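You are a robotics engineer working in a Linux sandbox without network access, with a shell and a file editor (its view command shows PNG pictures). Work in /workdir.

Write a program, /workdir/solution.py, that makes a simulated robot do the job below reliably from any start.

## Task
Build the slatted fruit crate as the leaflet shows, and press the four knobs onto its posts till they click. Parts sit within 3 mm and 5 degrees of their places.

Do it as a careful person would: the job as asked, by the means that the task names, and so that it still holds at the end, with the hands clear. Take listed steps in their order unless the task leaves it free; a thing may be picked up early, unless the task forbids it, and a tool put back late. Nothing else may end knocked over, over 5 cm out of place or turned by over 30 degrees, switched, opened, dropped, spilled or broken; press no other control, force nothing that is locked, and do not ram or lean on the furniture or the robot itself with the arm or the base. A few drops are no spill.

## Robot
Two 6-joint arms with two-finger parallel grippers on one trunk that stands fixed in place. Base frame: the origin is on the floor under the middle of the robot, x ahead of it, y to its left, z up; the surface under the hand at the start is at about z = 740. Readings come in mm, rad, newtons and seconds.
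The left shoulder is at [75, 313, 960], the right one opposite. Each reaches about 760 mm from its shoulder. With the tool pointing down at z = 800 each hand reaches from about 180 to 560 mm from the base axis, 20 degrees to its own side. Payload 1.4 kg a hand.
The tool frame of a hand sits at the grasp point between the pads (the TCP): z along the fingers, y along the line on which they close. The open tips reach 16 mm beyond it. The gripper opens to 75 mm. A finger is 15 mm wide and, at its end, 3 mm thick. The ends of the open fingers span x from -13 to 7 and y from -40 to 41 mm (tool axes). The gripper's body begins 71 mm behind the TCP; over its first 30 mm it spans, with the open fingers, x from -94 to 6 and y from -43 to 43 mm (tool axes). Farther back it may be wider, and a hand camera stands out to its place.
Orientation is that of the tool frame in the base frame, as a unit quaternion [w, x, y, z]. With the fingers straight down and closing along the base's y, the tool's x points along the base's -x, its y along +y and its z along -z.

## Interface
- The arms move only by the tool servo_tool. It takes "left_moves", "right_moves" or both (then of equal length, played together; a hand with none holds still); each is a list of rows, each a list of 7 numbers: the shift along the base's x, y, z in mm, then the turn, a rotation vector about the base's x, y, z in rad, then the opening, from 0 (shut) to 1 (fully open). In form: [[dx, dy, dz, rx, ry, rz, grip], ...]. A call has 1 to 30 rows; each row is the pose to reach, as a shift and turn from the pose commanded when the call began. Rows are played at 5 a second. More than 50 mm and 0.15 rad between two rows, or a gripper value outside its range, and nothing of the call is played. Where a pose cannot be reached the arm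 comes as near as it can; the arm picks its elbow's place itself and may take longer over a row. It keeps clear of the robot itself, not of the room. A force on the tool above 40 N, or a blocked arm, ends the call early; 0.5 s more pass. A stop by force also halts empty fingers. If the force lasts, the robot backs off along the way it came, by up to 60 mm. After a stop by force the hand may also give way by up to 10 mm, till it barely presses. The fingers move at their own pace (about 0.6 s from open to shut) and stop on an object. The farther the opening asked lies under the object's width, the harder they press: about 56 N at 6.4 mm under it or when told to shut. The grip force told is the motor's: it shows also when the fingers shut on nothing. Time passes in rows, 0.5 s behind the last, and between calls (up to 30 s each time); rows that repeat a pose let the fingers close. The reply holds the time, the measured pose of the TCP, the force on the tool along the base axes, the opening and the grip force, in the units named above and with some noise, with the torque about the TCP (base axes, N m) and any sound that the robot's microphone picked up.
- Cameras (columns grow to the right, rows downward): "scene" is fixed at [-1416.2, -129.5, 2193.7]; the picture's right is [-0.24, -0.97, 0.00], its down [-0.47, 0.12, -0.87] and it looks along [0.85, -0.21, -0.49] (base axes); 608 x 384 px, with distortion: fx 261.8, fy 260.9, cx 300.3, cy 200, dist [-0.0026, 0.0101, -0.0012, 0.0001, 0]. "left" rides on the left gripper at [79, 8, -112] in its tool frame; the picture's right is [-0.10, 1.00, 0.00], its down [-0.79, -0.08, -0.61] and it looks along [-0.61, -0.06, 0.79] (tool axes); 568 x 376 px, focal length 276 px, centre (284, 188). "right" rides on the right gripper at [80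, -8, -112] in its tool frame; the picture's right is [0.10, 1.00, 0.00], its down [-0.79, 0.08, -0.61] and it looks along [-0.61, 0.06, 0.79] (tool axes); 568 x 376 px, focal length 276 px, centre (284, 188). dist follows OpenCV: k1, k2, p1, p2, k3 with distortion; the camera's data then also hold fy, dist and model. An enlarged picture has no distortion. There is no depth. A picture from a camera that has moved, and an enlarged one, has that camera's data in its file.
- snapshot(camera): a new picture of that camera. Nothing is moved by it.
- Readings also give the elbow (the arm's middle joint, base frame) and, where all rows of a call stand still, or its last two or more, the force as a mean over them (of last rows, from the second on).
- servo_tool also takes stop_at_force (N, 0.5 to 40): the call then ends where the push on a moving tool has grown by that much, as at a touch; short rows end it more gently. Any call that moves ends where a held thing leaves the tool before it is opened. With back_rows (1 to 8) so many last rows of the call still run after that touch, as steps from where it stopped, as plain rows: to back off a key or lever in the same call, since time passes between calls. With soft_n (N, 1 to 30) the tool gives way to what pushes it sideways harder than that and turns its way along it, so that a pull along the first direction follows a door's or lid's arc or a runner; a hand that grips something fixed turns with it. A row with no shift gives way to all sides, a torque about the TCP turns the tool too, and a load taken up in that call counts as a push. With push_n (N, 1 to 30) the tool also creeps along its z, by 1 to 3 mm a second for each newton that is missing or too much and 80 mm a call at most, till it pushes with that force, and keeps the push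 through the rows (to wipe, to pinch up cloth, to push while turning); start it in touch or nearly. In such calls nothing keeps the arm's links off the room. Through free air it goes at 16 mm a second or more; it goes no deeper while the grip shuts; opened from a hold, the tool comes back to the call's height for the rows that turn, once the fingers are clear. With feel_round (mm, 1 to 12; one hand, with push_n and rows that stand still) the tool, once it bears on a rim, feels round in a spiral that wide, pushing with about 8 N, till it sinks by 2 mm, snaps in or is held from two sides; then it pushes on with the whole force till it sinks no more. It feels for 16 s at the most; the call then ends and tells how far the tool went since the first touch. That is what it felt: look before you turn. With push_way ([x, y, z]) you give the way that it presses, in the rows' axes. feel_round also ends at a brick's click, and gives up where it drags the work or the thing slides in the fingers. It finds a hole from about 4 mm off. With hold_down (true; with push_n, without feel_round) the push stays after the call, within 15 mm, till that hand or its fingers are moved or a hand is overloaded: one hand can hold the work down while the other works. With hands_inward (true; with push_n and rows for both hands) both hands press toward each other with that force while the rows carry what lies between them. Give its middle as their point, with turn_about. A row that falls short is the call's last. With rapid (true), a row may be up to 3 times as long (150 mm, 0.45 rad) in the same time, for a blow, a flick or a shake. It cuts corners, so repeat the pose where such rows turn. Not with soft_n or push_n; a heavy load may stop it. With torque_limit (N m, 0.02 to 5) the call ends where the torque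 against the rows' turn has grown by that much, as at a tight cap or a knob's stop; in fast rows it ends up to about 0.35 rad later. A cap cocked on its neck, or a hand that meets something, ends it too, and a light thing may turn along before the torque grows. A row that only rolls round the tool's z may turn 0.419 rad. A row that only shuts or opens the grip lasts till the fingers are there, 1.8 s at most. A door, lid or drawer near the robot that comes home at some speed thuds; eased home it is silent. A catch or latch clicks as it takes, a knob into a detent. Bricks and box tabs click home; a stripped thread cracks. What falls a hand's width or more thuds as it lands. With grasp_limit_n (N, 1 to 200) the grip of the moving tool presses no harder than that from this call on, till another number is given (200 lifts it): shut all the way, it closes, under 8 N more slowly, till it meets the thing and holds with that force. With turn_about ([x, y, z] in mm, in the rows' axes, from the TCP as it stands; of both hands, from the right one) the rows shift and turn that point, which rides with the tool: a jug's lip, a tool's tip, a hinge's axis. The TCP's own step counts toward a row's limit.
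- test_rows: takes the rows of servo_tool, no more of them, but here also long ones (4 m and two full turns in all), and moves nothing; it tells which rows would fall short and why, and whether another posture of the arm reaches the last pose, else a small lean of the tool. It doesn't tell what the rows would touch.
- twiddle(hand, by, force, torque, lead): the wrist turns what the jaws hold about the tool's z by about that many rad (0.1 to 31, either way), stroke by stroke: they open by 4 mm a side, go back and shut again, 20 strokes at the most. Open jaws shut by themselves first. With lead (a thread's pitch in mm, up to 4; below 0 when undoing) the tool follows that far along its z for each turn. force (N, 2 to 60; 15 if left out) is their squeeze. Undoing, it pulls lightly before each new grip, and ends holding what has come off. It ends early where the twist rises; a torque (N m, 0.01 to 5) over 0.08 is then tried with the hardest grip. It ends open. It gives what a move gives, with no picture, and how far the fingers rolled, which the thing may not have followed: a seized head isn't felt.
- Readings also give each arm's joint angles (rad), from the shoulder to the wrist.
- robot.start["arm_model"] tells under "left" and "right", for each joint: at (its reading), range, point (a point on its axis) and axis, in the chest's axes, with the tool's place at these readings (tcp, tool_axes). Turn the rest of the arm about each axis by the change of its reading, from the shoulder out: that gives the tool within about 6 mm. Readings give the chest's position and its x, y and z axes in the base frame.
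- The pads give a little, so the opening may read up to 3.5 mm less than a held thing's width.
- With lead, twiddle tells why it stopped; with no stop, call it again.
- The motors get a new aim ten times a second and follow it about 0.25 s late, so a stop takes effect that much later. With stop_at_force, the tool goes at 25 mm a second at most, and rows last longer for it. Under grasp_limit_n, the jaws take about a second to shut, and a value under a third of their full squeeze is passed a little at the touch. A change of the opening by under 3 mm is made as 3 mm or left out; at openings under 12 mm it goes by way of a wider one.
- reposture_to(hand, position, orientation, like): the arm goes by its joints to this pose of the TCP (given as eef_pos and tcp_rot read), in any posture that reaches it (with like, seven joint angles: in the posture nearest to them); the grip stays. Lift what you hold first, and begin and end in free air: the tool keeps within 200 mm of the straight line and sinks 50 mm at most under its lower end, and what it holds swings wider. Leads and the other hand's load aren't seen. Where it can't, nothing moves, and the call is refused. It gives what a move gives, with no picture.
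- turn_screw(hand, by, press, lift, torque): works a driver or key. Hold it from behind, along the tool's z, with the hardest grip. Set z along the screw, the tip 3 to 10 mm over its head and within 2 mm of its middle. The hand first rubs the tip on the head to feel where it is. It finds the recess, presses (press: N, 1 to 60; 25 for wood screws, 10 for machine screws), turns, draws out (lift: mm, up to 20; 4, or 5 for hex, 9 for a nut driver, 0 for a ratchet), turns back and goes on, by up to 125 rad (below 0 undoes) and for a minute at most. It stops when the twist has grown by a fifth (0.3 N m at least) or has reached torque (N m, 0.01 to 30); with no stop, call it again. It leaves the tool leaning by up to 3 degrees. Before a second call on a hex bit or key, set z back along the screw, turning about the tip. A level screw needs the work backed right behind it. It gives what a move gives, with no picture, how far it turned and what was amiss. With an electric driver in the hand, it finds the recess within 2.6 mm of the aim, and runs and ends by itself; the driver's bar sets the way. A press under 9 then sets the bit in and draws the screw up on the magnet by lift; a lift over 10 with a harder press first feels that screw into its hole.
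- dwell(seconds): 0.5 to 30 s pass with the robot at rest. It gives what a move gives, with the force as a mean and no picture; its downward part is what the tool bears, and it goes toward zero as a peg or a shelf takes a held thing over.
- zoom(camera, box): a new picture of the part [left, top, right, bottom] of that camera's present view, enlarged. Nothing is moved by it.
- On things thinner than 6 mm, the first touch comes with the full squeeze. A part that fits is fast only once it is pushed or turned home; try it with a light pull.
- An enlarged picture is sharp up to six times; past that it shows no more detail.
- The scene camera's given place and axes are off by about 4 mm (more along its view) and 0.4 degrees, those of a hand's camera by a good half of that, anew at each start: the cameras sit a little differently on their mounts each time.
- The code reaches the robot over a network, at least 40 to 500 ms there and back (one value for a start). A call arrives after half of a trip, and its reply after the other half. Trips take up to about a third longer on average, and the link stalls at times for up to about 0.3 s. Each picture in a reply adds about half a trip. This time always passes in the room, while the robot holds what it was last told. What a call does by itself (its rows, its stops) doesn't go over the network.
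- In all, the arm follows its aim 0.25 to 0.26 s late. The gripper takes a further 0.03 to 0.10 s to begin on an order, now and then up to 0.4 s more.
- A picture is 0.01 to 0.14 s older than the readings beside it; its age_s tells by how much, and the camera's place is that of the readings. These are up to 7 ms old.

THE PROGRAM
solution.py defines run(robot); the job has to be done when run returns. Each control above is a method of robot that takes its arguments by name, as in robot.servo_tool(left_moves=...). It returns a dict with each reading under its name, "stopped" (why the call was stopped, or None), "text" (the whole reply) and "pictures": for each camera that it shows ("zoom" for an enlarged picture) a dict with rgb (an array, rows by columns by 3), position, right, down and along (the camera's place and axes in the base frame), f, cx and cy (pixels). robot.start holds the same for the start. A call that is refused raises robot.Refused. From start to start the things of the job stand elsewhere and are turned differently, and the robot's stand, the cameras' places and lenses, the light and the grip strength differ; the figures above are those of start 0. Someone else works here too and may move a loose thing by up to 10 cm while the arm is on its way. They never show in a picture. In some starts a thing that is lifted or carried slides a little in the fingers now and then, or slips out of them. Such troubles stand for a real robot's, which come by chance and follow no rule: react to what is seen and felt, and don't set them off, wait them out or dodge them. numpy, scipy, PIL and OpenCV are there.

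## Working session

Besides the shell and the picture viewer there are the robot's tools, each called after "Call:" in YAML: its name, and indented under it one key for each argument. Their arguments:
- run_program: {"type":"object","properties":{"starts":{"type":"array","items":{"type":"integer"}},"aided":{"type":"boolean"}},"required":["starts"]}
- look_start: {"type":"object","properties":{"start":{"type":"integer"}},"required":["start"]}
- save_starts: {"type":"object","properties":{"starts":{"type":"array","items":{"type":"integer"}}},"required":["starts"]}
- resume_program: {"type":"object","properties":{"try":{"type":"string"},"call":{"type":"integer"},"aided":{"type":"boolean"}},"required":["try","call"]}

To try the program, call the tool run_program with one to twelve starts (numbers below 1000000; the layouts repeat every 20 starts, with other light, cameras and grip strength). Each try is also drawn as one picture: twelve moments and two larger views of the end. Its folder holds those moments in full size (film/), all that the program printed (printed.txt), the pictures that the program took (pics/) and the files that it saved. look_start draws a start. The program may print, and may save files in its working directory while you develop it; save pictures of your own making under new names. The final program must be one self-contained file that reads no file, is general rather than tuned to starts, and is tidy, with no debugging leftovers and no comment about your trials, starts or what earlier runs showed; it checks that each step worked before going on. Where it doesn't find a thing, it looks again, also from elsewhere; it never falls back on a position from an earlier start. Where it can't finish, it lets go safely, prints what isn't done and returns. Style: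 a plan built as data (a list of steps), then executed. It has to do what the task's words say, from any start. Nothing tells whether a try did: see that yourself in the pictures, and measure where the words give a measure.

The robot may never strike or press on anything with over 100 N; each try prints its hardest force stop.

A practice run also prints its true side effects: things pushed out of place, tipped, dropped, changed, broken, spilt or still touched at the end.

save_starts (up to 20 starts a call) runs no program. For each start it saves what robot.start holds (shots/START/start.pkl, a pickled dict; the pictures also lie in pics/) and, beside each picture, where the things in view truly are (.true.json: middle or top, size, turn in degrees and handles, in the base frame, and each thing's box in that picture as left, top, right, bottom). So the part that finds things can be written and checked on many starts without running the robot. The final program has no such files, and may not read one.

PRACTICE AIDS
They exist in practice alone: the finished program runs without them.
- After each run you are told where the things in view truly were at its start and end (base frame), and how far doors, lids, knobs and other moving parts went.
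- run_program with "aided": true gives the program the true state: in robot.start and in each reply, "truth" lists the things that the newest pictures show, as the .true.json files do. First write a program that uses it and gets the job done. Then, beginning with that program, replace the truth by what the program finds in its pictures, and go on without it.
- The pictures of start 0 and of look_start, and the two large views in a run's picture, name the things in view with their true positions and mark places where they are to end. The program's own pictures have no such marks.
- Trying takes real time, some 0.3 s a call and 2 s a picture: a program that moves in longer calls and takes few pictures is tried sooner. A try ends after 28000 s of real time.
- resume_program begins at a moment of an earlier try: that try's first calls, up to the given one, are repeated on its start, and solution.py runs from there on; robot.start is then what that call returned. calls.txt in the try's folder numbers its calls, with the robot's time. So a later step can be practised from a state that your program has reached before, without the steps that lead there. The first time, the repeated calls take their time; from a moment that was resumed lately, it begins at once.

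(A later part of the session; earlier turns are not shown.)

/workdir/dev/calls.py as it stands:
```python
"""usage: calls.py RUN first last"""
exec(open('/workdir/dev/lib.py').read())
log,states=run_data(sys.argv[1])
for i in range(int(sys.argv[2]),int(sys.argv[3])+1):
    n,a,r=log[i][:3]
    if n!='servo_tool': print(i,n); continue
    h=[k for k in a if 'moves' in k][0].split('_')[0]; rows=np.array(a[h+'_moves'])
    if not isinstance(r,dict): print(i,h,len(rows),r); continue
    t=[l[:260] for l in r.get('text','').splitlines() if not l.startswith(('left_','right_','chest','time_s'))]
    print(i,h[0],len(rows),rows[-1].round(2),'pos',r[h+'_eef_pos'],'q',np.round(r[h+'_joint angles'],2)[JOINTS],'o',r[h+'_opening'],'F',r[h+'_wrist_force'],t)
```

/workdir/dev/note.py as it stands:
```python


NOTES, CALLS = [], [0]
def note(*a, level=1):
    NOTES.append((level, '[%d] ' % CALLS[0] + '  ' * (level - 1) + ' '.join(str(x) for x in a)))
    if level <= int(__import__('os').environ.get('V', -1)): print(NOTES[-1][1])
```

Call:
run_program:
  starts: [603,614,623,643,634,621,700,705,713,715,716,718]

```text
start 603: the program ran to its end; ended at 953 s after 633 calls; force stops 0; side effects: none; picture: runs/021_start603/film.png
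truly, at the start (base frame, mm): crate floor middle [437.0, -171.0, 809.0], turned 10.0 degrees; short plain slat middle [329.0, 8.0, 749.0], turned -13.0 degrees; short plain slat middle [410.0, 71.0, 749.0], turned 0.0 degrees; long plain slat middle [494.0, -500.0, 749.0], turned -180.0 degrees; long plain slat middle [498.0, -339.0, 749.0], turned 10.0 degrees; short plain slat middle [333.0, 136.0, 749.0], turned -4.0 degrees; short plain slat middle [338.0, 198.0, 749.0], turned -1.0 degrees; long red slat middle [210.0, -293.0, 749.0], turned -99.0 degrees; long red slat middle [352.0, -562.0, 749.0], turned -10.0 degrees; short plain slat middle [435.0, 252.0, 749.0], turned -1.0 degrees; short plain slat middle [286.0, 363.0, 749.0], turned -27.0 degrees; long green slat middle [334.0, -680.0, 749.0], turned -9.0 degrees; long green slat middle [495.0, -431.0, 749.0], turned -170.0 degrees; corner knob middle [251.0, -110.0, 752.0], turned 97.0 degrees; corner knob middle [278.0, 73.0, 752.0], turned 3.0 degrees; corner knob middle [490.0, 401.0, 752.0], turned 83.0 degrees
truly, at the end (base frame, mm): crate floor middle [366.0, -126.0, 809.0], turned 50.0 degrees; short plain slat middle [292.0, -214.0, 765.0], turned 140.0 degrees; short plain slat middle [292.0, -215.0, 801.0], turned -40.0 degrees; long plain slat middle [305.0, -75.0, 783.0], turned -130.0 degrees; long plain slat middle [427.0, -178.0, 783.0], turned 50.0 degrees; short plain slat middle [293.0, -214.0, 837.0], turned -40.0 degrees; short plain slat middle [439.0, -38.0, 765.0], turned -40.0 degrees; long red slat middle [428.0, -177.0, 819.0], turned -130.0 degrees; long red slat middle [305.0, -75.0, 819.0], turned 50.0 degrees; short plain slat middle [440.0, -37.0, 801.0],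 turned -40.0 degrees; short plain slat middle [439.0, -37.0, 837.0], turned -40.0 degrees; long green slat middle [304.0, -75.0, 855.0], turned 50.0 degrees; long green slat middle [427.0, -177.0, 855.0], turned -130.0 degrees; corner knob middle [354.0, -265.0, 877.0], turned 70.0 degrees; corner knob middle [501.0, -88.0, 877.0], turned -31.0 degrees; corner knob middle [231.0, -163.0, 877.0], turned 0.0 degrees
The crate is built.
calls 633 cpu 146 sim 953

start 614: the program ran to its end; ended at 1138 s after 665 calls; force stops 0; side effects: none; picture: runs/021_start614/film.png
truly, at the start (base frame, mm): crate floor middle [563.0, -49.0, 809.0], turned -3.0 degrees; short plain slat middle [555.0, 80.0, 749.0], turned 0.0 degrees; short plain slat middle [555.0, 134.0, 749.0], turned 0.0 degrees; long plain slat middle [490.0, -391.0, 749.0], turned -6.0 degrees; long plain slat middle [521.0, -288.0, 749.0], turned 2.0 degrees; short plain slat middle [546.0, 178.0, 749.0], turned -1.0 degrees; short plain slat middle [477.0, 233.0, 749.0], turned 4.0 degrees; long red slat middle [520.0, -334.0, 749.0], turned 0.0 degrees; long red slat middle [465.0, -469.0, 749.0], turned 1.0 degrees; short plain slat middle [496.0, 296.0, 749.0], turned 177.0 degrees; short plain slat middle [601.0, 427.0, 749.0], turned 4.0 degrees; long green slat middle [479.0, -656.0, 749.0], turned 165.0 degrees; long green slat middle [473.0, -220.0, 749.0], turned -1.0 degrees; corner knob middle [357.0, -147.0, 752.0], turned -110.0 degrees; corner knob middle [406.0, 137.0, 752.0], turned -83.0 degrees; corner knob middle [388.0, -26.0, 752.0], turned 163.0 degrees
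truly, at the end (base frame, mm): crate floor middle [482.0, -70.0, 809.0], turned 40.0 degrees; short plain slat middle [571.0, 4.0, 837.0], turned -50.0 degrees; short plain slat middle [571.0, 4.0, 765.0], turned -50.0 degrees; long plain slat middle [534.0, -130.0, 783.0], turned 40.0 degrees; long plain slat middle [430.0, -9.0, 783.0], turned 40.0 degrees; short plain slat middle [394.0, -145.0, 765.0], turned -50.0 degrees; short plain slat middle [571.0, 4.0, 801.0], turned -50.0 degrees; long red slat middle [533.0, -131.0, 819.0], turned 40.0 degrees; long red slat middle [431.0, -9.0, 819.0], turned 40.0 degrees; short plain slat middle [394.0, -145.0, 801.0], turned 130.0 degrees; short plain slat middle [393.0, -144.0, 837.0], turned -50.0 degrees; long green slat middle [430.0, -10.0, 855.0], turned -140.0 degrees; long green slat middle [533.0, -130.0, 855.0], turned 40.0 degrees; corner knob middle [446.0, -205.0, 877.0], turned -39.0 degrees; corner knob middle [343.0, -83.0, 877.0], turned -20.0 degrees; corner knob middle [622.0, -57.0, 877.0], turned 100.0 degrees
The crate is built.
calls 665 cpu 190 sim 1138

start 623: the program ran to its end; ended at 918 s after 654 calls; force stops 0; side effects: none; picture: runs/021_start623/film.png
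truly, at the start (base frame, mm): crate floor middle [437.0, -171.0, 809.0], turned 10.0 degrees; short plain slat middle [329.0, 8.0, 749.0], turned -13.0 degrees; short plain slat middle [410.0, 71.0, 749.0], turned 0.0 degrees; long plain slat middle [494.0, -500.0, 749.0], turned -180.0 degrees; long plain slat middle [498.0, -339.0, 749.0], turned 10.0 degrees; short plain slat middle [333.0, 136.0, 749.0], turned -4.0 degrees; short plain slat middle [338.0, 198.0, 749.0], turned -1.0 degrees; long red slat middle [210.0, -293.0, 749.0], turned -99.0 degrees; long red slat middle [352.0, -562.0, 749.0], turned -10.0 degrees; short plain slat middle [435.0, 252.0, 749.0], turned -1.0 degrees; short plain slat middle [286.0, 363.0, 749.0], turned -27.0 degrees; long green slat middle [334.0, -680.0, 749.0], turned -9.0 degrees; long green slat middle [495.0, -431.0, 749.0], turned -170.0 degrees; corner knob middle [251.0, -110.0, 752.0], turned 97.0 degrees; corner knob middle [278.0, 73.0, 752.0], turned 3.0 degrees; corner knob middle [490.0, 401.0, 752.0], turned 83.0 degrees
truly, at the end (base frame, mm): crate floor middle [365.0, -151.0, 809.0], turned 40.0 degrees; short plain slat middle [276.0, -225.0, 801.0], turned -51.0 degrees; short plain slat middle [278.0, -225.0, 765.0], turned -50.0 degrees; long plain slat middle [313.0, -91.0, 783.0], turned -140.0 degrees; long plain slat middle [416.0, -213.0, 783.0], turned 40.0 degrees; short plain slat middle [277.0, -225.0, 837.0], turned -50.0 degrees; short plain slat middle [453.0, -78.0, 765.0], turned -50.0 degrees; long red slat middle [416.0, -212.0, 819.0], turned -140.0 degrees; long red slat middle [313.0, -90.0, 819.0], turned 40.0 degrees; short plain slat middle [454.0, -77.0, 801.0],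 turned -50.0 degrees; short plain slat middle [452.0, -77.0, 837.0], turned -50.0 degrees; long green slat middle [313.0, -90.0, 855.0], turned 40.0 degrees; long green slat middle [416.0, -213.0, 855.0], turned -140.0 degrees; corner knob middle [328.0, -286.0, 877.0], turned 50.0 degrees; corner knob middle [504.0, -139.0, 877.0], turned -14.0 degrees; corner knob middle [225.0, -164.0, 877.0], turned -1.0 degrees
The crate is built.
calls 654 cpu 158 sim 918

start 643: the program ran to its end; ended at 967 s after 716 calls; force stops 0; side effects: none; picture: runs/021_start643/film.png
truly, at the start (base frame, mm): crate floor middle [437.0, -171.0, 809.0], turned 10.0 degrees; short plain slat middle [329.0, 8.0, 749.0], turned -13.0 degrees; short plain slat middle [410.0, 71.0, 749.0], turned 0.0 degrees; long plain slat middle [494.0, -500.0, 749.0], turned -180.0 degrees; long plain slat middle [498.0, -339.0, 749.0], turned 10.0 degrees; short plain slat middle [333.0, 136.0, 749.0], turned -4.0 degrees; short plain slat middle [338.0, 198.0, 749.0], turned -1.0 degrees; long red slat middle [210.0, -293.0, 749.0], turned -99.0 degrees; long red slat middle [352.0, -562.0, 749.0], turned -10.0 degrees; short plain slat middle [435.0, 252.0, 749.0], turned -1.0 degrees; short plain slat middle [286.0, 363.0, 749.0], turned -27.0 degrees; long green slat middle [334.0, -680.0, 749.0], turned -9.0 degrees; long green slat middle [495.0, -431.0, 749.0], turned -170.0 degrees; corner knob middle [251.0, -110.0, 752.0], turned 97.0 degrees; corner knob middle [278.0, 73.0, 752.0], turned 3.0 degrees; corner knob middle [490.0, 401.0, 752.0], turned 83.0 degrees
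truly, at the end (base frame, mm): crate floor middle [421.0, -160.0, 809.0], turned -8.0 degrees; short plain slat middle [535.0, -177.0, 765.0], turned 82.0 degrees; short plain slat middle [535.0, -178.0, 801.0], turned 82.0 degrees; long plain slat middle [433.0, -82.0, 783.0], turned 172.0 degrees; long plain slat middle [410.0, -239.0, 783.0], turned -8.0 degrees; short plain slat middle [535.0, -178.0, 837.0], turned 82.0 degrees; short plain slat middle [308.0, -143.0, 765.0], turned -98.0 degrees; long red slat middle [433.0, -82.0, 819.0], turned -8.0 degrees; long red slat middle [409.0, -240.0, 819.0], turned -8.0 degrees; short plain slat middle [308.0, -143.0, 801.0], turned -99.0 degrees; short plain slat middle [308.0, -143.0, 837.0], turned -98.0 degrees; long green slat middle [433.0, -82.0, 855.0], turned -8.0 degrees; long green slat middle [409.0, -240.0, 855.0], turned 172.0 degrees; corner knob middle [523.0, -256.0, 877.0], turned 118.0 degrees; corner knob middle [547.0, -98.0, 877.0], turned -55.0 degrees; corner knob middle [296.0, -223.0, 877.0], turned 5.0 degrees
The crate is built.
calls 716 cpu 149 sim 967

start 634: the program ran to its end; ended at 796 s after 590 calls; force stops 0; side effects: none; picture: runs/021_start634/film.png
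truly, at the start (base frame, mm): crate floor middle [563.0, -49.0, 809.0], turned -3.0 degrees; short plain slat middle [555.0, 80.0, 749.0], turned 0.0 degrees; short plain slat middle [555.0, 134.0, 749.0], turned 0.0 degrees; long plain slat middle [490.0, -391.0, 749.0], turned -6.0 degrees; long plain slat middle [521.0, -288.0, 749.0], turned 2.0 degrees; short plain slat middle [546.0, 178.0, 749.0], turned -1.0 degrees; short plain slat middle [477.0, 233.0, 749.0], turned 4.0 degrees; long red slat middle [520.0, -334.0, 749.0], turned 0.0 degrees; long red slat middle [465.0, -469.0, 749.0], turned 1.0 degrees; short plain slat middle [496.0, 296.0, 749.0], turned 177.0 degrees; short plain slat middle [601.0, 427.0, 749.0], turned 4.0 degrees; long green slat middle [479.0, -656.0, 749.0], turned 165.0 degrees; long green slat middle [473.0, -220.0, 749.0], turned -1.0 degrees; corner knob middle [357.0, -147.0, 752.0], turned -110.0 degrees; corner knob middle [406.0, 137.0, 752.0], turned -83.0 degrees; corner knob middle [388.0, -26.0, 752.0], turned 163.0 degrees
truly, at the end (base frame, mm): crate floor middle [465.0, -68.0, 809.0], turned 56.0 degrees; short plain slat middle [529.0, 27.0, 837.0], turned -34.0 degrees; short plain slat middle [529.0, 27.0, 765.0], turned -34.0 degrees; long plain slat middle [399.0, -24.0, 783.0], turned 56.0 degrees; long plain slat middle [532.0, -113.0, 783.0], turned 56.0 degrees; short plain slat middle [401.0, -163.0, 765.0], turned -34.0 degrees; short plain slat middle [529.0, 27.0, 801.0], turned -34.0 degrees; long red slat middle [531.0, -113.0, 819.0], turned 56.0 degrees; long red slat middle [399.0, -24.0, 819.0], turned 56.0 degrees; short plain slat middle [401.0, -163.0, 801.0], turned 146.0 degrees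; short plain slat middle [402.0, -163.0, 837.0], turned -34.0 degrees; long green slat middle [399.0, -24.0, 855.0], turned -124.0 degrees; long green slat middle [531.0, -112.0, 855.0], turned 56.0 degrees; corner knob middle [595.0, -16.0, 877.0], turned -130.0 degrees; corner knob middle [468.0, -208.0, 877.0], turned -122.0 degrees; corner knob middle [335.0, -119.0, 877.0], turned 129.0 degrees
The crate is built.
calls 590 cpu 119 sim 796

start 621: the program ran to its end; ended at 980 s after 577 calls; force stops 0; side effects: none; picture: runs/021_start621/film.png
truly, at the start (base frame, mm): crate floor middle [560.0, -30.0, 809.0], turned 89.0 degrees; short plain slat middle [555.0, 130.0, 749.0], turned 0.0 degrees; short plain slat middle [516.0, 173.0, 749.0], turned 1.0 degrees; long plain slat middle [610.0, -393.0, 749.0], turned 3.0 degrees; long plain slat middle [542.0, -226.0, 749.0], turned 6.0 degrees; short plain slat middle [569.0, 243.0, 749.0], turned -5.0 degrees; short plain slat middle [540.0, 300.0, 749.0], turned 4.0 degrees; long red slat middle [543.0, -290.0, 749.0], turned 2.0 degrees; long red slat middle [524.0, -456.0, 749.0], turned -2.0 degrees; short plain slat middle [450.0, 480.0, 749.0], turned -174.0 degrees; short plain slat middle [637.0, 412.0, 749.0], turned -9.0 degrees; long green slat middle [534.0, -559.0, 749.0], turned 153.0 degrees; long green slat middle [520.0, -338.0, 749.0], turned 0.0 degrees; corner knob middle [369.0, 87.0, 752.0], turned 78.0 degrees; corner knob middle [360.0, -7.0, 752.0], turned 10.0 degrees; corner knob middle [385.0, 215.0, 752.0], turned -14.0 degrees
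truly, at the end (base frame, mm): crate floor middle [419.0, 20.0, 809.0], turned 85.0 degrees; short plain slat middle [430.0, 134.0, 801.0], turned -5.0 degrees; short plain slat middle [430.0, 135.0, 837.0], turned -5.0 degrees; long plain slat middle [340.0, 28.0, 783.0], turned 85.0 degrees; long plain slat middle [499.0, 12.0, 783.0], turned 85.0 degrees; short plain slat middle [429.0, 134.0, 765.0], turned -5.0 degrees; short plain slat middle [409.0, -94.0, 765.0], turned -5.0 degrees; long red slat middle [499.0, 12.0, 819.0], turned 85.0 degrees; long red slat middle [340.0, 26.0, 819.0], turned 85.0 degrees; short plain slat middle [409.0, -94.0, 801.0], turned 175.0 degrees; short plain slat middle [409.0, -96.0, 837.0], turned -5.0 degrees; long green slat middle [340.0, 27.0, 855.0], turned -95.0 degrees; long green slat middle [498.0, 12.0, 855.0], turned 85.0 degrees; corner knob middle [488.0, -102.0, 877.0], turned 46.0 degrees; corner knob middle [510.0, 127.0, 877.0], turned 13.0 degrees; corner knob middle [350.0, 141.0, 877.0], turned -40.0 degrees
The crate is built.
calls 577 cpu 112 sim 980

start 700: the program ran to its end; ended at 865 s after 561 calls; force stops 0; side effects: none; picture: runs/021_start700/film.png
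truly, at the start (base frame, mm): crate floor middle [594.0, 69.0, 809.0], turned -109.0 degrees; short plain slat middle [376.0, 378.0, 749.0], turned -95.0 degrees; long plain slat middle [513.0, -297.0, 749.0], turned -1.0 degrees; long plain slat middle [488.0, -127.0, 749.0], turned 0.0 degrees; short plain slat middle [529.0, 341.0, 749.0], turned 3.0 degrees; short plain slat middle [559.0, 396.0, 749.0], turned 0.0 degrees; long red slat middle [481.0, -169.0, 749.0], turned 0.0 degrees; long red slat middle [509.0, -345.0, 749.0], turned 2.0 degrees; short plain slat middle [566.0, 481.0, 749.0], turned -1.0 degrees; short plain slat middle [565.0, 593.0, 749.0], turned 140.0 degrees; long green slat middle [417.0, -430.0, 749.0], turned -162.0 degrees; long green slat middle [486.0, -238.0, 749.0], turned 5.0 degrees; corner knob middle [360.0, 1.0, 752.0], turned 163.0 degrees; corner knob middle [313.0, 275.0, 752.0], turned -84.0 degrees; corner knob middle [430.0, 95.0, 752.0], turned 60.0 degrees; corner knob middle [346.0, 533.0, 752.0], turned 162.0 degrees
truly, at the end (base frame, mm): crate floor middle [390.0, 81.0, 809.0], turned -91.0 degrees; short plain slat middle [392.0, 196.0, 801.0], turned 180.0 degrees; short plain slat middle [392.0, 196.0, 765.0], turned 0.0 degrees; long plain slat middle [470.0, 81.0, 783.0], turned 89.0 degrees; long plain slat middle [311.0, 83.0, 783.0], turned 89.0 degrees; short plain slat middle [389.0, -33.0, 765.0], turned -1.0 degrees; short plain slat middle [389.0, -33.0, 801.0], turned -1.0 degrees; long red slat middle [470.0, 80.0, 819.0], turned 89.0 degrees; long red slat middle [311.0, 83.0, 819.0], turned 90.0 degrees; short plain slat middle [391.0, 196.0, 837.0], turned -1.0 degrees; short plain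 slat middle [389.0, -33.0, 837.0], turned 179.0 degrees; long green slat middle [311.0, 82.0, 855.0], turned -91.0 degrees; long green slat middle [470.0, 81.0, 855.0], turned 89.0 degrees; corner knob middle [469.0, -35.0, 877.0], turned 100.0 degrees; corner knob middle [309.0, -33.0, 877.0], turned -110.0 degrees; corner knob middle [312.0, 197.0, 877.0], turned 99.0 degrees
The crate is built.
calls 561 cpu 112 sim 864

start 705: the program ran to its end; ended at 841 s after 592 calls; force stops 0; side effects: none; picture: runs/021_start705/film.png
truly, at the start (base frame, mm): crate floor middle [603.0, -78.0, 809.0], turned -7.0 degrees; short plain slat middle [396.0, -82.0, 749.0], turned -65.0 degrees; short plain slat middle [476.0, 128.0, 749.0], turned 5.0 degrees; long plain slat middle [514.0, -440.0, 749.0], turned -3.0 degrees; long plain slat middle [587.0, -269.0, 749.0], turned -10.0 degrees; short plain slat middle [604.0, 469.0, 749.0], turned -8.0 degrees; short plain slat middle [558.0, 287.0, 749.0], turned 176.0 degrees; long red slat middle [628.0, -635.0, 749.0], turned 14.0 degrees; long red slat middle [534.0, -495.0, 749.0], turned 1.0 degrees; short plain slat middle [586.0, 212.0, 749.0], turned -10.0 degrees; short plain slat middle [439.0, 355.0, 749.0], turned -179.0 degrees; long green slat middle [507.0, -552.0, 749.0], turned -2.0 degrees; long green slat middle [501.0, -344.0, 749.0], turned -4.0 degrees; corner knob middle [366.0, -266.0, 752.0], turned -161.0 degrees; corner knob middle [684.0, 81.0, 752.0], turned -107.0 degrees; corner knob middle [422.0, 42.0, 752.0], turned -143.0 degrees
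truly, at the end (base frame, mm): crate floor middle [454.0, -35.0, 809.0], turned 67.0 degrees; short plain slat middle [408.0, -142.0, 801.0], turned 157.0 degrees; long plain slat middle [380.0, -5.0, 783.0], turned 67.0 degrees; long plain slat middle [528.0, -67.0, 783.0], turned 67.0 degrees; short plain slat middle [408.0, -141.0, 837.0], turned -23.0 degrees; long red slat middle [380.0, -5.0, 819.0], turned 67.0 degrees; long red slat middle [527.0, -67.0, 819.0], turned 67.0 degrees; short plain slat middle [408.0, -141.0, 765.0], turned -23.0 degrees; short plain slat middle [498.0, 70.0, 837.0], turned 157.0 degrees; long green slat middle [380.0, -5.0, 855.0], turned 67.0 degrees; long green slat middle [527.0, -67.0, 855.0], turned 67.0 degrees; corner knob middle [335.0, -110.0, 877.0], turned -143.0 degrees; corner knob middle [482.0, -173.0, 877.0], turned -123.0 degrees; corner knob middle [572.0, 39.0, 877.0], turned -146.0 degrees
The crate is built.
calls 592 cpu 131 sim 840

start 713: the program ran to its end; ended at 945 s after 601 calls; force stops 0; side effects: none; picture: runs/021_start713/film.png
truly, at the start (base frame, mm): crate floor middle [514.0, -181.0, 809.0], turned -1.0 degrees; short plain slat middle [550.0, -43.0, 749.0], turned -5.0 degrees; short plain slat middle [503.0, 32.0, 749.0], turned 172.0 degrees; long plain slat middle [545.0, -537.0, 749.0], turned 4.0 degrees; long plain slat middle [547.0, -332.0, 749.0], turned -8.0 degrees; short plain slat middle [533.0, 94.0, 749.0], turned 5.0 degrees; short plain slat middle [535.0, 172.0, 749.0], turned 8.0 degrees; long red slat middle [563.0, -412.0, 749.0], turned 3.0 degrees; long red slat middle [536.0, -599.0, 749.0], turned -3.0 degrees; short plain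 slat middle [349.0, 249.0, 749.0], turned 83.0 degrees; short plain slat middle [624.0, 266.0, 749.0], turned -177.0 degrees; long green slat middle [533.0, -714.0, 749.0], turned 9.0 degrees; long green slat middle [517.0, -472.0, 749.0], turned 4.0 degrees; corner knob middle [351.0, -2.0, 752.0], turned -145.0 degrees; corner knob middle [409.0, 307.0, 752.0], turned 96.0 degrees; corner knob middle [629.0, 323.0, 752.0], turned 53.0 degrees
truly, at the end (base frame, mm): crate floor middle [425.0, -87.0, 809.0], turned -82.0 degrees; short plain slat middle [441.0, -201.0, 765.0], turned 8.0 degrees; short plain slat middle [408.0, 27.0, 801.0], turned -172.0 degrees; long plain slat middle [346.0, -99.0, 783.0], turned 98.0 degrees; long plain slat middle [504.0, -76.0, 783.0], turned 98.0 degrees; short plain slat middle [441.0, -200.0, 837.0], turned 8.0 degrees; short plain slat middle [409.0, 27.0, 765.0], turned 8.0 degrees; long red slat middle [504.0, -76.0, 819.0], turned 98.0 degrees; long red slat middle [345.0, -99.0, 819.0], turned 98.0 degrees; short plain slat middle [442.0, -200.0, 801.0], turned 8.0 degrees; short plain slat middle [409.0, 27.0, 837.0], turned -172.0 degrees; long green slat middle [346.0, -99.0, 855.0], turned 98.0 degrees; long green slat middle [504.0, -76.0, 855.0], turned 98.0 degrees; corner knob middle [520.0, -189.0, 877.0], turned 114.0 degrees; corner knob middle [362.0, -212.0, 877.0], turned 36.0 degrees; corner knob middle [329.0, 16.0, 877.0], turned 5.0 degrees
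The crate is built.
calls 601 cpu 111 sim 945

start 715: the program ran to its end; ended at 675 s after 496 calls; force stops 0; side effects: none; picture: runs/021_start715/film.png
truly, at the start (base frame, mm): crate floor middle [427.0, -190.0, 809.0], turned 3.0 degrees; short plain slat middle [530.0, 22.0, 749.0], turned -2.0 degrees; short plain slat middle [461.0, 76.0, 749.0], turned 4.0 degrees; long plain slat middle [487.0, -490.0, 749.0], turned 0.0 degrees; long plain slat middle [505.0, -335.0, 749.0], turned -4.0 degrees; short plain slat middle [324.0, 201.0, 749.0], turned 88.0 degrees; short plain slat middle [548.0, 151.0, 749.0], turned 12.0 degrees; long red slat middle [470.0, -384.0, 749.0], turned 0.0 degrees; long red slat middle [581.0, -575.0, 749.0], turned -14.0 degrees; short plain slat middle [531.0, 225.0, 749.0], turned -6.0 degrees; short plain slat middle [544.0, 384.0, 749.0], turned 141.0 degrees; long green slat middle [447.0, -709.0, 749.0], turned 178.0 degrees; long green slat middle [505.0, -434.0, 749.0], turned -3.0 degrees; corner knob middle [550.0, -47.0, 752.0], turned -86.0 degrees; corner knob middle [354.0, -50.0, 752.0], turned -121.0 degrees; corner knob middle [288.0, -33.0, 752.0], turned -35.0 degrees
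truly, at the end (base frame, mm): crate floor middle [399.0, -201.0, 809.0], turned 2.0 degrees; short plain slat middle [513.0, -198.0, 801.0], turned 92.0 degrees; short plain slat middle [514.0, -198.0, 765.0], turned 92.0 degrees; long plain slat middle [401.0, -281.0, 783.0], turned 1.0 degrees; long plain slat middle [397.0, -122.0, 783.0], turned 2.0 degrees; short plain slat middle [514.0, -198.0, 837.0], turned 92.0 degrees; short plain slat middle [284.0, -204.0, 765.0], turned -88.0 degrees; long red slat middle [402.0, -281.0, 819.0], turned 2.0 degrees; short plain slat middle [285.0, -204.0, 801.0], turned -88.0 degrees; short plain slat middle [284.0, -205.0, 837.0], turned 92.0 degrees; long green slat middle [396.0, -122.0, 855.0], turned -178.0 degrees; long green slat middle [401.0, -281.0, 855.0], turned 2.0 degrees; corner knob middle [286.0, -284.0, 877.0], turned -80.0 degrees; corner knob middle [516.0, -278.0, 877.0], turned 158.0 degrees
The crate is built.
calls 496 cpu 98 sim 675

start 716: the program ran to its end; ended at 909 s after 582 calls; force stops 0; side effects: none; picture: runs/021_start716/film.png
truly, at the start (base frame, mm): crate floor middle [449.0, -182.0, 809.0], turned 14.0 degrees; short plain slat middle [496.0, 68.0, 749.0], turned 9.0 degrees; short plain slat middle [462.0, -24.0, 749.0], turned -2.0 degrees; long plain slat middle [468.0, -490.0, 749.0], turned 5.0 degrees; long plain slat middle [464.0, -337.0, 749.0], turned -2.0 degrees; short plain slat middle [532.0, 135.0, 749.0], turned -1.0 degrees; short plain slat middle [513.0, 190.0, 749.0], turned -5.0 degrees; long red slat middle [409.0, -384.0, 749.0], turned 0.0 degrees; long red slat middle [470.0, -546.0, 749.0], turned 0.0 degrees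; short plain slat middle [533.0, 246.0, 749.0], turned -1.0 degrees; short plain slat middle [390.0, 318.0, 749.0], turned -164.0 degrees; long green slat middle [433.0, -647.0, 749.0], turned 27.0 degrees; long green slat middle [458.0, -433.0, 749.0], turned -2.0 degrees; corner knob middle [331.0, 217.0, 752.0], turned -170.0 degrees; corner knob middle [340.0, 55.0, 752.0], turned 95.0 degrees; corner knob middle [620.0, 8.0, 752.0], turned -23.0 degrees
truly, at the end (base frame, mm): crate floor middle [440.0, -99.0, 809.0], turned 44.0 degrees; short plain slat middle [357.0, -178.0, 837.0], turned -46.0 degrees; short plain slat middle [523.0, -19.0, 765.0], turned -47.0 degrees; long plain slat middle [384.0, -41.0, 783.0], turned 44.0 degrees; long plain slat middle [495.0, -156.0, 783.0], turned 44.0 degrees; short plain slat middle [357.0, -178.0, 765.0], turned -47.0 degrees; short plain slat middle [523.0, -20.0, 801.0], turned -46.0 degrees; long red slat middle [495.0, -157.0, 819.0], turned 43.0 degrees; long red slat middle [384.0, -41.0, 819.0], turned 44.0 degrees; short plain slat middle [357.0, -177.0, 801.0], turned -46.0 degrees; short plain slat middle [523.0, -20.0, 837.0], turned 133.0 degrees; long green slat middle [385.0, -42.0, 855.0], turned 44.0 degrees; long green slat middle [495.0, -157.0, 855.0], turned 43.0 degrees; corner knob middle [412.0, -236.0, 877.0], turned 137.0 degrees; corner knob middle [301.0, -120.0, 877.0], turned -55.0 degrees
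The crate is built.
calls 582 cpu 123 sim 909

start 718: the program ran to its end; ended at 835 s after 506 calls; force stops 0; side effects: none; picture: runs/021_start718/film.png
truly, at the start (base frame, mm): crate floor middle [547.0, -186.0, 809.0], turned 169.0 degrees; short plain slat middle [502.0, 38.0, 749.0], turned 2.0 degrees; short plain slat middle [504.0, -8.0, 749.0], turned 179.0 degrees; long plain slat middle [584.0, -482.0, 749.0], turned -2.0 degrees; long plain slat middle [455.0, -332.0, 749.0], turned 0.0 degrees; short plain slat middle [484.0, 140.0, 749.0], turned -1.0 degrees; short plain slat middle [559.0, 234.0, 749.0], turned -17.0 degrees; long red slat middle [456.0, -395.0, 749.0], turned -1.0 degrees; long red slat middle [468.0, -552.0, 749.0], turned 2.0 degrees; short plain slat middle [597.0, 366.0, 749.0], turned 168.0 degrees; short plain slat middle [364.0, 388.0, 749.0], turned 172.0 degrees; long green slat middle [436.0, -655.0, 749.0], turned -151.0 degrees; long green slat middle [470.0, -438.0, 749.0], turned 0.0 degrees; corner knob middle [300.0, 31.0, 752.0], turned 47.0 degrees; corner knob middle [304.0, 126.0, 752.0], turned 16.0 degrees; corner knob middle [301.0, -47.0, 752.0], turned -18.0 degrees
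truly, at the end (base frame, mm): crate floor middle [412.0, -198.0, 809.0], turned 177.0 degrees; short plain slat middle [526.0, -205.0, 801.0], turned 87.0 degrees; short plain slat middle [527.0, -204.0, 765.0], turned -93.0 degrees; long plain slat middle [416.0, -119.0, 783.0], turned -3.0 degrees; long plain slat middle [407.0, -278.0, 783.0], turned -3.0 degrees; short plain slat middle [297.0, -192.0, 765.0], turned -93.0 degrees; short plain slat middle [296.0, -192.0, 801.0], turned -93.0 degrees; long red slat middle [407.0, -279.0, 819.0], turned -3.0 degrees; long red slat middle [417.0, -119.0, 819.0], turned -3.0 degrees; short plain slat middle [297.0, -193.0, 837.0], turned 87.0 degrees; short plain slat middle [526.0, -204.0, 837.0], turned 87.0 degrees; long green slat middle [416.0, -118.0, 855.0], turned 177.0 degrees; long green slat middle [407.0, -279.0, 855.0], turned -3.0 degrees; corner knob middle [531.0, -125.0, 877.0], turned 12.0 degrees; corner knob middle [293.0, -272.0, 877.0], turned -39.0 degrees; corner knob middle [523.0, -284.0, 877.0], turned 30.0 degrees
The crate is built.
calls 506 cpu 102 sim 834
```

```bash
cd /workdir; for d in runs/021_*; do echo "== $d"; grep -h "FAIL\|lost at\|pushed home\|stance\|route \|pressed False\|stopped: stopped\|push " $d/notes.txt | cut -c1-170; done; export OMP_NUM_THREADS=1; python3 dev/holds.py 021 | cut -c1-220
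```

```text
== runs/021_start603
[151] FAIL bring the floor within reach: the crate is no longer where it was
[171] FAIL bring the floor within reach: the knob is no longer where it was
[278] stopped: stopped in row 4 (right hand): the held thing left the tool; the commanded pose is now the measured one []
[278] lost at [ 495. -491.  871.]
[278] FAIL two long plain slats: the long plain slat slipped out of the fingers
== runs/021_start614
[69] FAIL bring the floor within reach: the knob is no longer where it was
[434] FAIL last two short slats: the short plain slat could not be lined up with the posts
== runs/021_start621
== runs/021_start623
[258] FAIL two long plain slats: something lies too near the long plain slat
[262] FAIL two long plain slats: the long green slat is no longer where it was
== runs/021_start634
== runs/021_start643
[95] FAIL bring the floor within reach: the knob is no longer where it was
[217] stopped: stopped in row 4 (right hand): the held thing left the tool; the commanded pose is now the measured one []
[217] lost at [388.  54. 853.]
[217] FAIL second two short slats: the short plain slat slipped out of the fingers
[258] stopped: stopped in row 4 (left hand): the held thing left the tool; the commanded pose is now the measured one []
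[258] lost at [434. 259. 850.]
[258] FAIL second two short slats: the short plain slat slipped out of the fingers
[337] FAIL two long red slats: the long red slat is no longer where it was
[513] FAIL four knobs: the knob would not go onto the posts
[563] FAIL four knobs: the knob would not go onto the posts
== runs/021_start700
[216] stopped: stopped in row 4 (left hand): the held thing left the tool; the commanded pose is now the measured one []
[216] lost at [366. 380. 778.]
[216] FAIL second two short slats: the short plain slat slipped out of the fingers
== runs/021_start705
== runs/021_start713
== runs/021_start715
== runs/021_start716
[105] FAIL bring the floor within reach: the crate is no longer where it was
== runs/021_start718
[136] FAIL two long plain slats: the long plain slat is no longer where it was
2558 taken
48 heard: snap
14 left hand out of reach, approached as far as the arm can: row # (row #: the arm can't take
4 left hand out of reach, approached as far as the arm can: row # (row #: the arm would meet
2 stopped in row # (right hand): the held thing left the tool; the commanded pose is now the
2 stopped in row # (left hand): the held thing left the tool; the commanded pose is now the 
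1 right hand out of reach, approached as far as the arm can: row # (row #: the arm would mee
-0.25 3 first [22.9 22.9 22.9 22.9 22.9] last [22.9 22.9 22.9 22.9 22.9]
-0.15 1 first [22.9 22.9 22.9 22.9 22.9] last [22.9 22.9 22.9 22.9 22.9]
-0.05 10 first [22.4  22.6  22.6  22.77 22.9 ] last [ 9.2  12.72 22.6  22.75 22.9 ]
0.0 18 first [22.3  22.6  22.65 22.88 23.  ] last [22.3  22.6  22.65 22.88 23.  ]
0.05 1 first [22.6 22.6 22.6 22.6 22.6] last [22.6 22.6 22.6 22.6 22.6]
0.15 5 first [22.6 22.7 22.9 22.9 22.9] last [ 9.2 22.6 22.7 22.9 22.9]
0.3 13 first [22.4 22.6 22.9 23.  23.1] last [22.4 22.6 22.9 23.  23.1]
0.45 9 first [22.4 22.6 22.6 22.9 23. ] last [22.4 22.6 22.6 22.7 22.9]
0.6 6 first [22.4  22.45 22.6  22.68 22.9 ] last [22.4  22.45 22.6  22.68 22.9 ]
0.75 1 first [22.7 22.7 22.7 22.7 22.7] last [22.7 22.7 22.7 22.7 22.7]
0.85 1 first [22.7 22.7 22.7 22.7 22.7] last [22.7 22.7 22.7 22.7 22.7]
(-0.05, 22.6, 22.6, 9.2, 9.2, '021_start614', 126, ' [-0.6  1.4  0.2] [ 0.3 -0.3 -0.1]')
(-0.05, 22.6, 22.6, 9.3, 9.3, '021_start700', 60, ' [-0.3  1.1  0.1] [ 0.2 -0.   0.1]')
(0.15, 22.9, 22.9, 9.2, 9.0, '021_start705', 81, ' [-0.1  1.3  0.6] [ 0.2 -0.3  0.1]')
(-0.05, 22.7, 22.7, 9.5, 9.2, '021_start713', 81, ' [-1.2  0.3 -0.7] [ 0. -0.  0.]')
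```

```bash
cd /workdir; awk -F'[][]' '$2>=478 && $2<=620' runs/021_start643/notes.txt | grep -v odds | cut -c1-150 | head -110
```

```text
[478]   look r [-0.6 -2.4 -0.6] k100
[478]   at knob [-0.4 -0.3 -0.4] [-0.  -0.1 -0.5]
[481]   look r [-1.3 -2.  -0.3] k100
[485]   look r [-1.2 -0.7  2.7] l95 s100
[487]   look r [-1.2  0.1  0.6] l96 s100
[487]   line up [-1.3 -0.   2.1]
[489]   look r [-0.2  0.2  0.4] l93 s100
[489]   line up [-0.3  0.6  3.1]
[491]   look r [-0.3 -0.2  1.3] l91 s100
[491] entered [-0.   0.7 -2.5] [3.4 1.9 8.5] None
[493]   look r [-0.9 -0.1  0.5] l96 s100
[495]   look r [-0.2 -0.5  0.7] l96 s100
[495]   line up [-0.3 -0.5  3.9]
[497]   look r [-0.5 -0.5  1.9] l94 s100
[497] entered [-0.4 -0.7 -2.4] [2.6 1.3 9.6] None
[499]   look r [-0.7 -0.2  0.2] l93 s100
[501]   look r [-0.5 -0.2  0.3] l96 s100
[501]   line up [-0.9 -0.9  3.2]
[503]   look r [-0.2  0.3  0.4] l95 s100
[503]   line up [1.  0.3 4.1]
[505]   look r [-0.5 -0.5  1.7] l94 s100
[505] entered [-0.5 -0.7 -2.3] [1.2 1.4 9.8] None
[507]   look r [-0.7 -0.6 -0. ] l93 s100
[509]   look r [-0.3 -0.2  1.1] l94 s100
[509]   line up [0.7 0.2 5.7]
[511]   look r [-0.6 -0.6  2. ] l94 s100
[511] entered [-0.8 -0.7 -2.4] [2.8 1.9 9.9] None
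[513]   look r [-0.9 -0.2  0.5] l94 s100
[513] FAIL four knobs: the knob would not go onto the posts
[514] set down knob [490.  30. 752.] 15.0
[518]   look r [ 0.7 -1.6 -1.8] c93 l96 s76
[522]   look r [ 0.5 -0.5 -1.7] c89 l83 l100 s67 k100
[522] take right knob [488.  30. 752.] hold [-2.  0.  9.] 0.45
[524]   look r [-0.1  0.1 -1.3] c77 l83 l97 k100
[526]   look r [ 0.9 -1.1 -1.1] c94 l100 s68 k100
[528]   look r [-0.  -0.  -0.2] c90 l100 k100
[530]   look r [ 0.9 -0.5 -0.5] c91 k100
[530]   at knob [ 0.1  0.6 -0.2] [-0.  -0.1 -0. ]
[533]   look r [ 0.1 -0.2 -1.8] c96 l100
[537]   look r [-1.5  1.1  3.1] l97 s100
[539]   look r [-0.8  0.1  1.1] l93 s100
[539]   line up [0.2 0.9 1.3]
[541]   look r [-0.3  0.1  1.5] l92 s100
[541] entered [-0.4  0.5 -2.3] [2.8 1.7 9.2] None
[543]   look r [-0.6 -0.1  0.1] l94 s100
[545]   look r [-0.3  0.4  0.6] l93 s100
[545]   line up [0.3 0.3 6.9]
[547]   look r [-0.3 -0.3  1.8] l94 s100
[547] entered [-0.7 -0.6 -2.4] [ 1.6  0.4 11.2] None
[549]   look r [-0.8  0.2  0.5] l92 s100
[551]   look r [-0.2  0.  -0.1] l94 s100
[551]   line up [-0.8 -0.6  3.1]
[553]   look r [-0.3 -0.   1.1] l94 s100
[553]   line up [ 1.1 -0.1  4.4]
[555]   look r [-0.4 -0.2  1.9] l92 s100
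[555] entered [-0.1 -0.8 -2.2] [2.5 1.  9.6] None
[557]   look r [-0.6 -0.4  0. ] l95 s100
[559]   look r [-0.1 -0.1  0.5] l95 s100
[559]   line up [-0.1 -0.6  6.1]
[561]   look r [-0.5 -0.2  1.8] l93 s99
[561] entered [ 0.2  0.  -2.3] [2.1 1.1 9.5] None
[563]   look r [-0.8 -0.1  0.6] l93 s100
[563] FAIL four knobs: the knob would not go onto the posts
[564] set down knob [490.  30. 752.] 15.0
[568]   look r [ 0.8 -0.7 -2.2] c91 l100 s70
[572]   look r [ 1.1 -0.3 -1.8] c92 l85 l100 k100
[572] take right knob [489.  28. 752.] hold [-2.  0.  9.] 0.45
[574]   look r [ 0.6 -0.3 -1.7] c75 l100 l97 k100
[576]   look r [ 1.3 -0.9 -0.9] c94 l100 s67 k100
[578]   look r [ 0.4 -0.4 -0.1] c96 l100 s62 k100
[580]   look r [ 1.2 -0.7 -0.7] c89 k100
[580]   at knob [-1.1 -0.6 -0.3] [-0.1 -0.1  0. ]
[583]   look r [ 0.4  0.2 -1.8] c94 l96 s56
[587]   look r [-1.4  1.4  2.9] l99 s100
[589]   look r [-0.7  0.1  0.9] l93 s100
[589]   line up [1.4 0.7 4.4]
[591]   look r [ 0.  -0.  -0.3] l96 s100
[591]   line up [0.5 0.2 2.6]
[593]   look r [-0.3 -0.2  1.8] l95 s100
[593] entered [-0.2 -0.2 -2.3] [1.5 0.4 7.7] None
[595]   look r [-0.6 -0.1  0.5] l93 s100
[597]   look r [-0.3  0.4  0.2] l95 s100
[597]   line up [-1.  -0.1  3.1]
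[599]   look r [-0.2 -0.4  1.3] l94 s100
[599] entered [ 1.3  1.  -5.6] [-1.1  0.1  1.1] None
[600]   press [1.6 0.6 6.7] [-1.6 -0.7  1. ]
[601]   press [1.5 0.7 3.1] [-3.  -1.8 -1.4]
[602]   press [1.6 0.4 0.9] [4.3 1.7 0.9]
[603]   press [ 1.2  1.  -0.6] [6.8 2.8 6. ]
[604]   press [ 1.1  1.1 -0.9] [4.7 0.9 5.7]
[605]   press [ 0.9  0.9 -1.4] [3.1 1.4 7.2]
[606]   press [ 1.4  0.4 -1.9] [-2.8 -1.5  7.4]
[607] stopped: None ['heard: snap']
[607]   press [ 1.6  0.3 -3.2] [ 0.8  0.2 11.5]
[607] pressed True [ 0.8  0.2 11.5] [-8.6 -4.5 -8. ]
[611]   look r [-0.9  0.4  1.7] l93 s99 k87
[611] seated knob [ 0.4  0.3 -0.4] [-0.5 -0.4 -0. ] [96.25  0.87]
[611] take right knob [245. -36. 752.] hold [1. 0. 8.] 0.0
[615]   look r [ 0.2 -1.3 -1. ] c87 l100 l100 s95 k100
[617]   look r [-0.1 -1.2 -1.3] l100 s99 k98
[619]   look r [ 1.4 -1.6 -2. ] k98
[619]   at knob [0.2 0.1 0.8] [-0.3  0.1 -0. ]
```

```bash
cd /workdir; awk -F'[][]' '$2>=400 && $2<=440' runs/021_start614/notes.txt | grep -v odds | cut -c1-150; awk -F'[][]' '$2>=116 && $2<=140' runs/021_start614/notes.txt | grep -v "odds\|look" | cut -c1-150; cat dev/fitshow.py
```

```text
[402]   look r [ 2.  -1.4 -1.3] c72 l100 l99 l95 s77 k100
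[402] seated long red slat [-0.2 -0.2  0.3] [-0.1  0.1  0.2] [479.23   0.99]
[402] take left short plain slat [647. 370. 749.] hold [-20.   0.  12.] 0.45
[405]   look l [ 0.  -1.7  2.6] s99 s100
[407]   look l [ 0.9 -0.2  1.8] s98 s100
[409]   look l [ 0.6 -1.   1.4] s94 s100
[409]   at short plain slat [-0.7 -0.   0.8] [ 0.2 -0.  -0. ]
[412]   look l [-0.5 -0.9  3.2] s89 s99
[416]   look l [-1.9 -1.3 -0.4] c95 l58 l53 l93 l94 s84 s96 s79
[418]   look l [-0.3 -0.3  0.2] c96 l58 l55 l95 l87 s87 s97 s78
[418]   line up [-3.7  7.9  9.3 -3.8  7.9  8.6]
[420]   look l [ 0.8  0.8 -0.3] c96 l58 l54 l94 l100 s87 s100 s78
[420]   line up [-1.8  4.   5.9 -1.9  4.   6.8]
[422]   look l [-0.1 -0.1 -0. ] c96 l59 l55 l94 l100 s86 s100 s78
[422]   line up [-1.9  4.   5.8 -2.   4.   6.8]
[424]   look l [-0. -0.  0.] c96 l59 l54 l94 l100 s87 s100 s78
[424]   line up [-1.9  4.1  5.8 -2.   4.1  6.9]
[426]   look l [-0.1 -0.  -0.1] c97 l58 l54 l94 l100 l99 s86 s100 s78
[426]   line up [-0.4  4.1  4.3  0.1  4.1  5. ]
[428]   look l [ 0.3  0.8 -0.3] c96 l59 l58 l95 l97 l100 s87 s90 s78
[428]   line up [-0.9  5.5  2.  -0.4  5.5  1.2]
[430]   look l [-0.2 -0.5 -0.6] c97 l57 l57 l90 l97 l97 s88 s95 s86
[430]   line up [-0.2  3.4 -1.7  0.3  3.4 -1.7]
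[432]   look l [-0.1 -0.1 -0. ] c96 l57 l56 l90 l100 l97 s88 s99 s86
[432]   line up [-0.3  3.4 -1.7  0.3  3.4 -1.7]
[434]   look l [0.4 0.8 0.2] c96 l58 l55 l95 l100 l100 s88 s96 s78
[434]   line up [-0.8  4.1  1.6 -0.1  4.1  1.8]
[434] FAIL last two short slats: the short plain slat could not be lined up with the posts
[435] set down short plain slat [560. 120. 749.] -45.0
[439]   look l [ 0.5 -2.1  2. ] c92 l92 l51 l62 s90
[118] set down short plain slat [650. 370. 749.] 15.0
[126] crate place [448.   -60.     0.83] cost 2.12 [knob]
[126] take right knob [373. -21. 752.] hold [1. 0. 8.] -0.05
[134]   at knob [-0.6  1.4  0.2] [ 0.3 -0.3 -0.1]
[137] set down knob [ 510. -250.  752.] 29.0
"""usage: fitshow.py RUN:call ... ; the fit (without forgetting) drawn on the pictures"""
exec(open('/workdir/dev/lib.py').read()); exec(open('/workdir/dev/note.py').read()); import os
def one(a):
    d,i=a.split(':'); i=int(i); W,arm,pic,rgb=state(d,i); W.trace=None; sup=W.fit(arm,pic); print(a,fmt(sup))
    im=draw_trace(rgb,W.trace,float(os.environ.get('S',1.25))); cv2.putText(im,a[-7:],(5,25),0,0.8,(255,255,255),2); return im
from multiprocessing import Pool
ims=Pool(2).map(one,sys.argv[1:],1)
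tile(ims,'/workdir/dev/t.png',2 if len(ims)<7 else 3)
```

```bash
cd /workdir; export OMP_NUM_THREADS=1; python3 dev/calls.py 021_start614 413 434 | grep -v snapshot | sed 's/"left joints allow[^"]*",//; s/.head pan[^]]*\].//' | cut -c1-330; awk -F'[][]' '$2>=434 && $2<=475' runs/021_start614/notes.txt | grep -v "odds\|look" | cut -c1-150
```

```text
413 l 10 [-244.39  -25.55   23.27   -0.      0.01   -0.      0.  ] pos [403.3, 334.5, 818.3] q [-0.09  0.25  2.26  0.17  1.64  0.18] o 23.0 F [3.6, 1.0, -1.8] [ ]
414 l 10 [ -44.3  -205.83   95.15    0.01   -0.     -1.12    0.  ] pos [357.6, 128.1, 912.7] q [ 0.48  0.07  2.05  0.58  1.41 -0.31] o 23.0 F [-0.8, 1.0, -2.6] [ ]
415 l 9 [ 197.84 -114.98    6.7    -0.     -0.     -0.01    0.  ] pos [550.5, 18.3, 917.8] q [ 0.5   1.15  0.32  1.22  1.41 -0.31] o 23.0 F [1.4, 0.7, -1.9] ["left hand out of reach, approached as far as the arm can: row 9 (row 9: the arm can't take that pose from this posture; short by 9.0 mm and 0.0 rad)",  ]
417 l 3 [ 8.1  -4.17 -5.76  0.   -0.01  0.01  0.  ] pos [550.8, 17.5, 916.4] q [ 0.5   1.15  0.32  1.22  1.41 -0.3 ] o 23.0 F [-3.1, 2.0, 0.4] ["left hand out of reach, approached as far as the arm can: row 2 (row 2: the arm can't take that pose from this posture; short by 5.0 mm and 0.0 rad)",  ]
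419 l 2 [ 5.65 -2.5  -3.25  0.   -0.01  0.    0.  ] pos [553.6, 14.7, 913.3] q [ 0.5   1.18  0.27  1.23  1.42 -0.3 ] o 23.0 F [-2.0, 1.3, 1.3] [ ]
421 l 1 [ 2.88 -1.29  0.1   0.    0.    0.    0.  ] pos [553.8, 14.9, 913.7] q [ 0.5   1.18  0.27  1.23  1.41 -0.3 ] o 23.0 F [0.6, 0.1, 0.5] ["left hand out of reach, approached as far as the arm can: row 1 (row 1: the arm can't take that pose from this posture; short by 5.0 mm and 0.0 rad)",  ]
423 l 1 [ 2.92 -1.24  0.08  0.    0.    0.    0.  ] pos [553.8, 14.9, 913.7] q [ 0.5   1.18  0.27  1.23  1.41 -0.3 ] o 23.0 F [-0.2, -0.1, 0.8] ["left hand out of reach, approached as far as the arm can: row 1 (row 1: the arm can't take that pose from this posture; short by 3.0 mm and 0.0 rad)",  ]
425 l 1 [ 2.95 -1.26  0.08  0.01  0.    0.    0.  ] pos [554.8, 15.4, 912.6] q [ 0.5   1.19  0.26  1.23  1.42 -0.3 ] o 23.0 F [0.5, -0.5, -0.9] [ ]
427 l 1 [ 2.09 -1.96  0.07  0.    0.   -0.    0.  ] pos [553.1, 15.5, 910.0] q [ 0.5   1.19  0.26  1.23  1.42 -0.3 ] o 23.0 F [1.9, -0.6, -2.0] [ ]
429 l 1 [ 2.87 -2.47  0.1  -0.   -0.   -0.    0.  ] pos [555.1, 14.4, 907.4] q [ 0.5   1.2   0.26  1.23  1.42 -0.3 ] o 23.0 F [1.7, -0.2, -3.6] [ ]
431 l 2 [ 1.58 -1.63  4.04 -0.    0.   -0.    0.  ] pos [555.1, 14.4, 907.4] q [ 0.5   1.2   0.26  1.23  1.42 -0.3 ] o 23.0 F [1.7, -0.9, -3.1] ["left hand out of reach, approached as far as the arm can: row 1 (row 1: the arm can't take that pose from this posture; short by 4.0 mm and 0.0 rad)",  ]
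433 l 2 [ 1.62 -1.59  4.07 -0.    0.   -0.    0.  ] pos [554.0, 14.2, 910.2] q [ 0.5   1.2   0.26  1.23  1.42 -0.3 ] o 23.0 F [-1.0, 0.4, -1.8] ["left hand out of reach, approached as far as the arm can: row 2 (row 2: the arm can't take that pose from this posture; short by 4.0 mm and 0.0 rad)",  ]
[434]   line up [-0.8  4.1  1.6 -0.1  4.1  1.8]
[434] FAIL last two short slats: the short plain slat could not be lined up with the posts
[435] set down short plain slat [560. 120. 749.] -45.0
[443] take left short plain slat [559. 118. 749.] hold [-20.   0.  12.] 0.45
[445] amiss {long green slat: array([240.12,   0.3 ])}
[445] gone {long green slat: array([219.07,   0.3 ])}
[451]   at short plain slat [ 1.2 -1.1 -1.5] [ 0.  -0.1 -0.1]
[460]   line up [-0.6  0.2  5.6 -0.4  0.2  7.2]
[462] entered [  0.4  -1.7 -12.2   0.1  -1.7 -12.7] [-8.3  4.  -1.2] None
[463]   release 4 above the seat [-8.6  3.5 -1.5]
[466] seated short plain slat [ 0.9 -0.1 -0.8] [-0.4  0.3  0.1] [191.89   0.97]
[469]   found long green slat [ 430. -641.  752.] 162.0 [0.3  0.95 0.  ]
[469] gone {long green slat: array([330.79,   0.46])}
[471]   found long green slat [ 473. -653.  749.] 165.0 
[471] take left short plain slat [582. 435. 749.] hold [-30.   0.  12.] 0.3
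```

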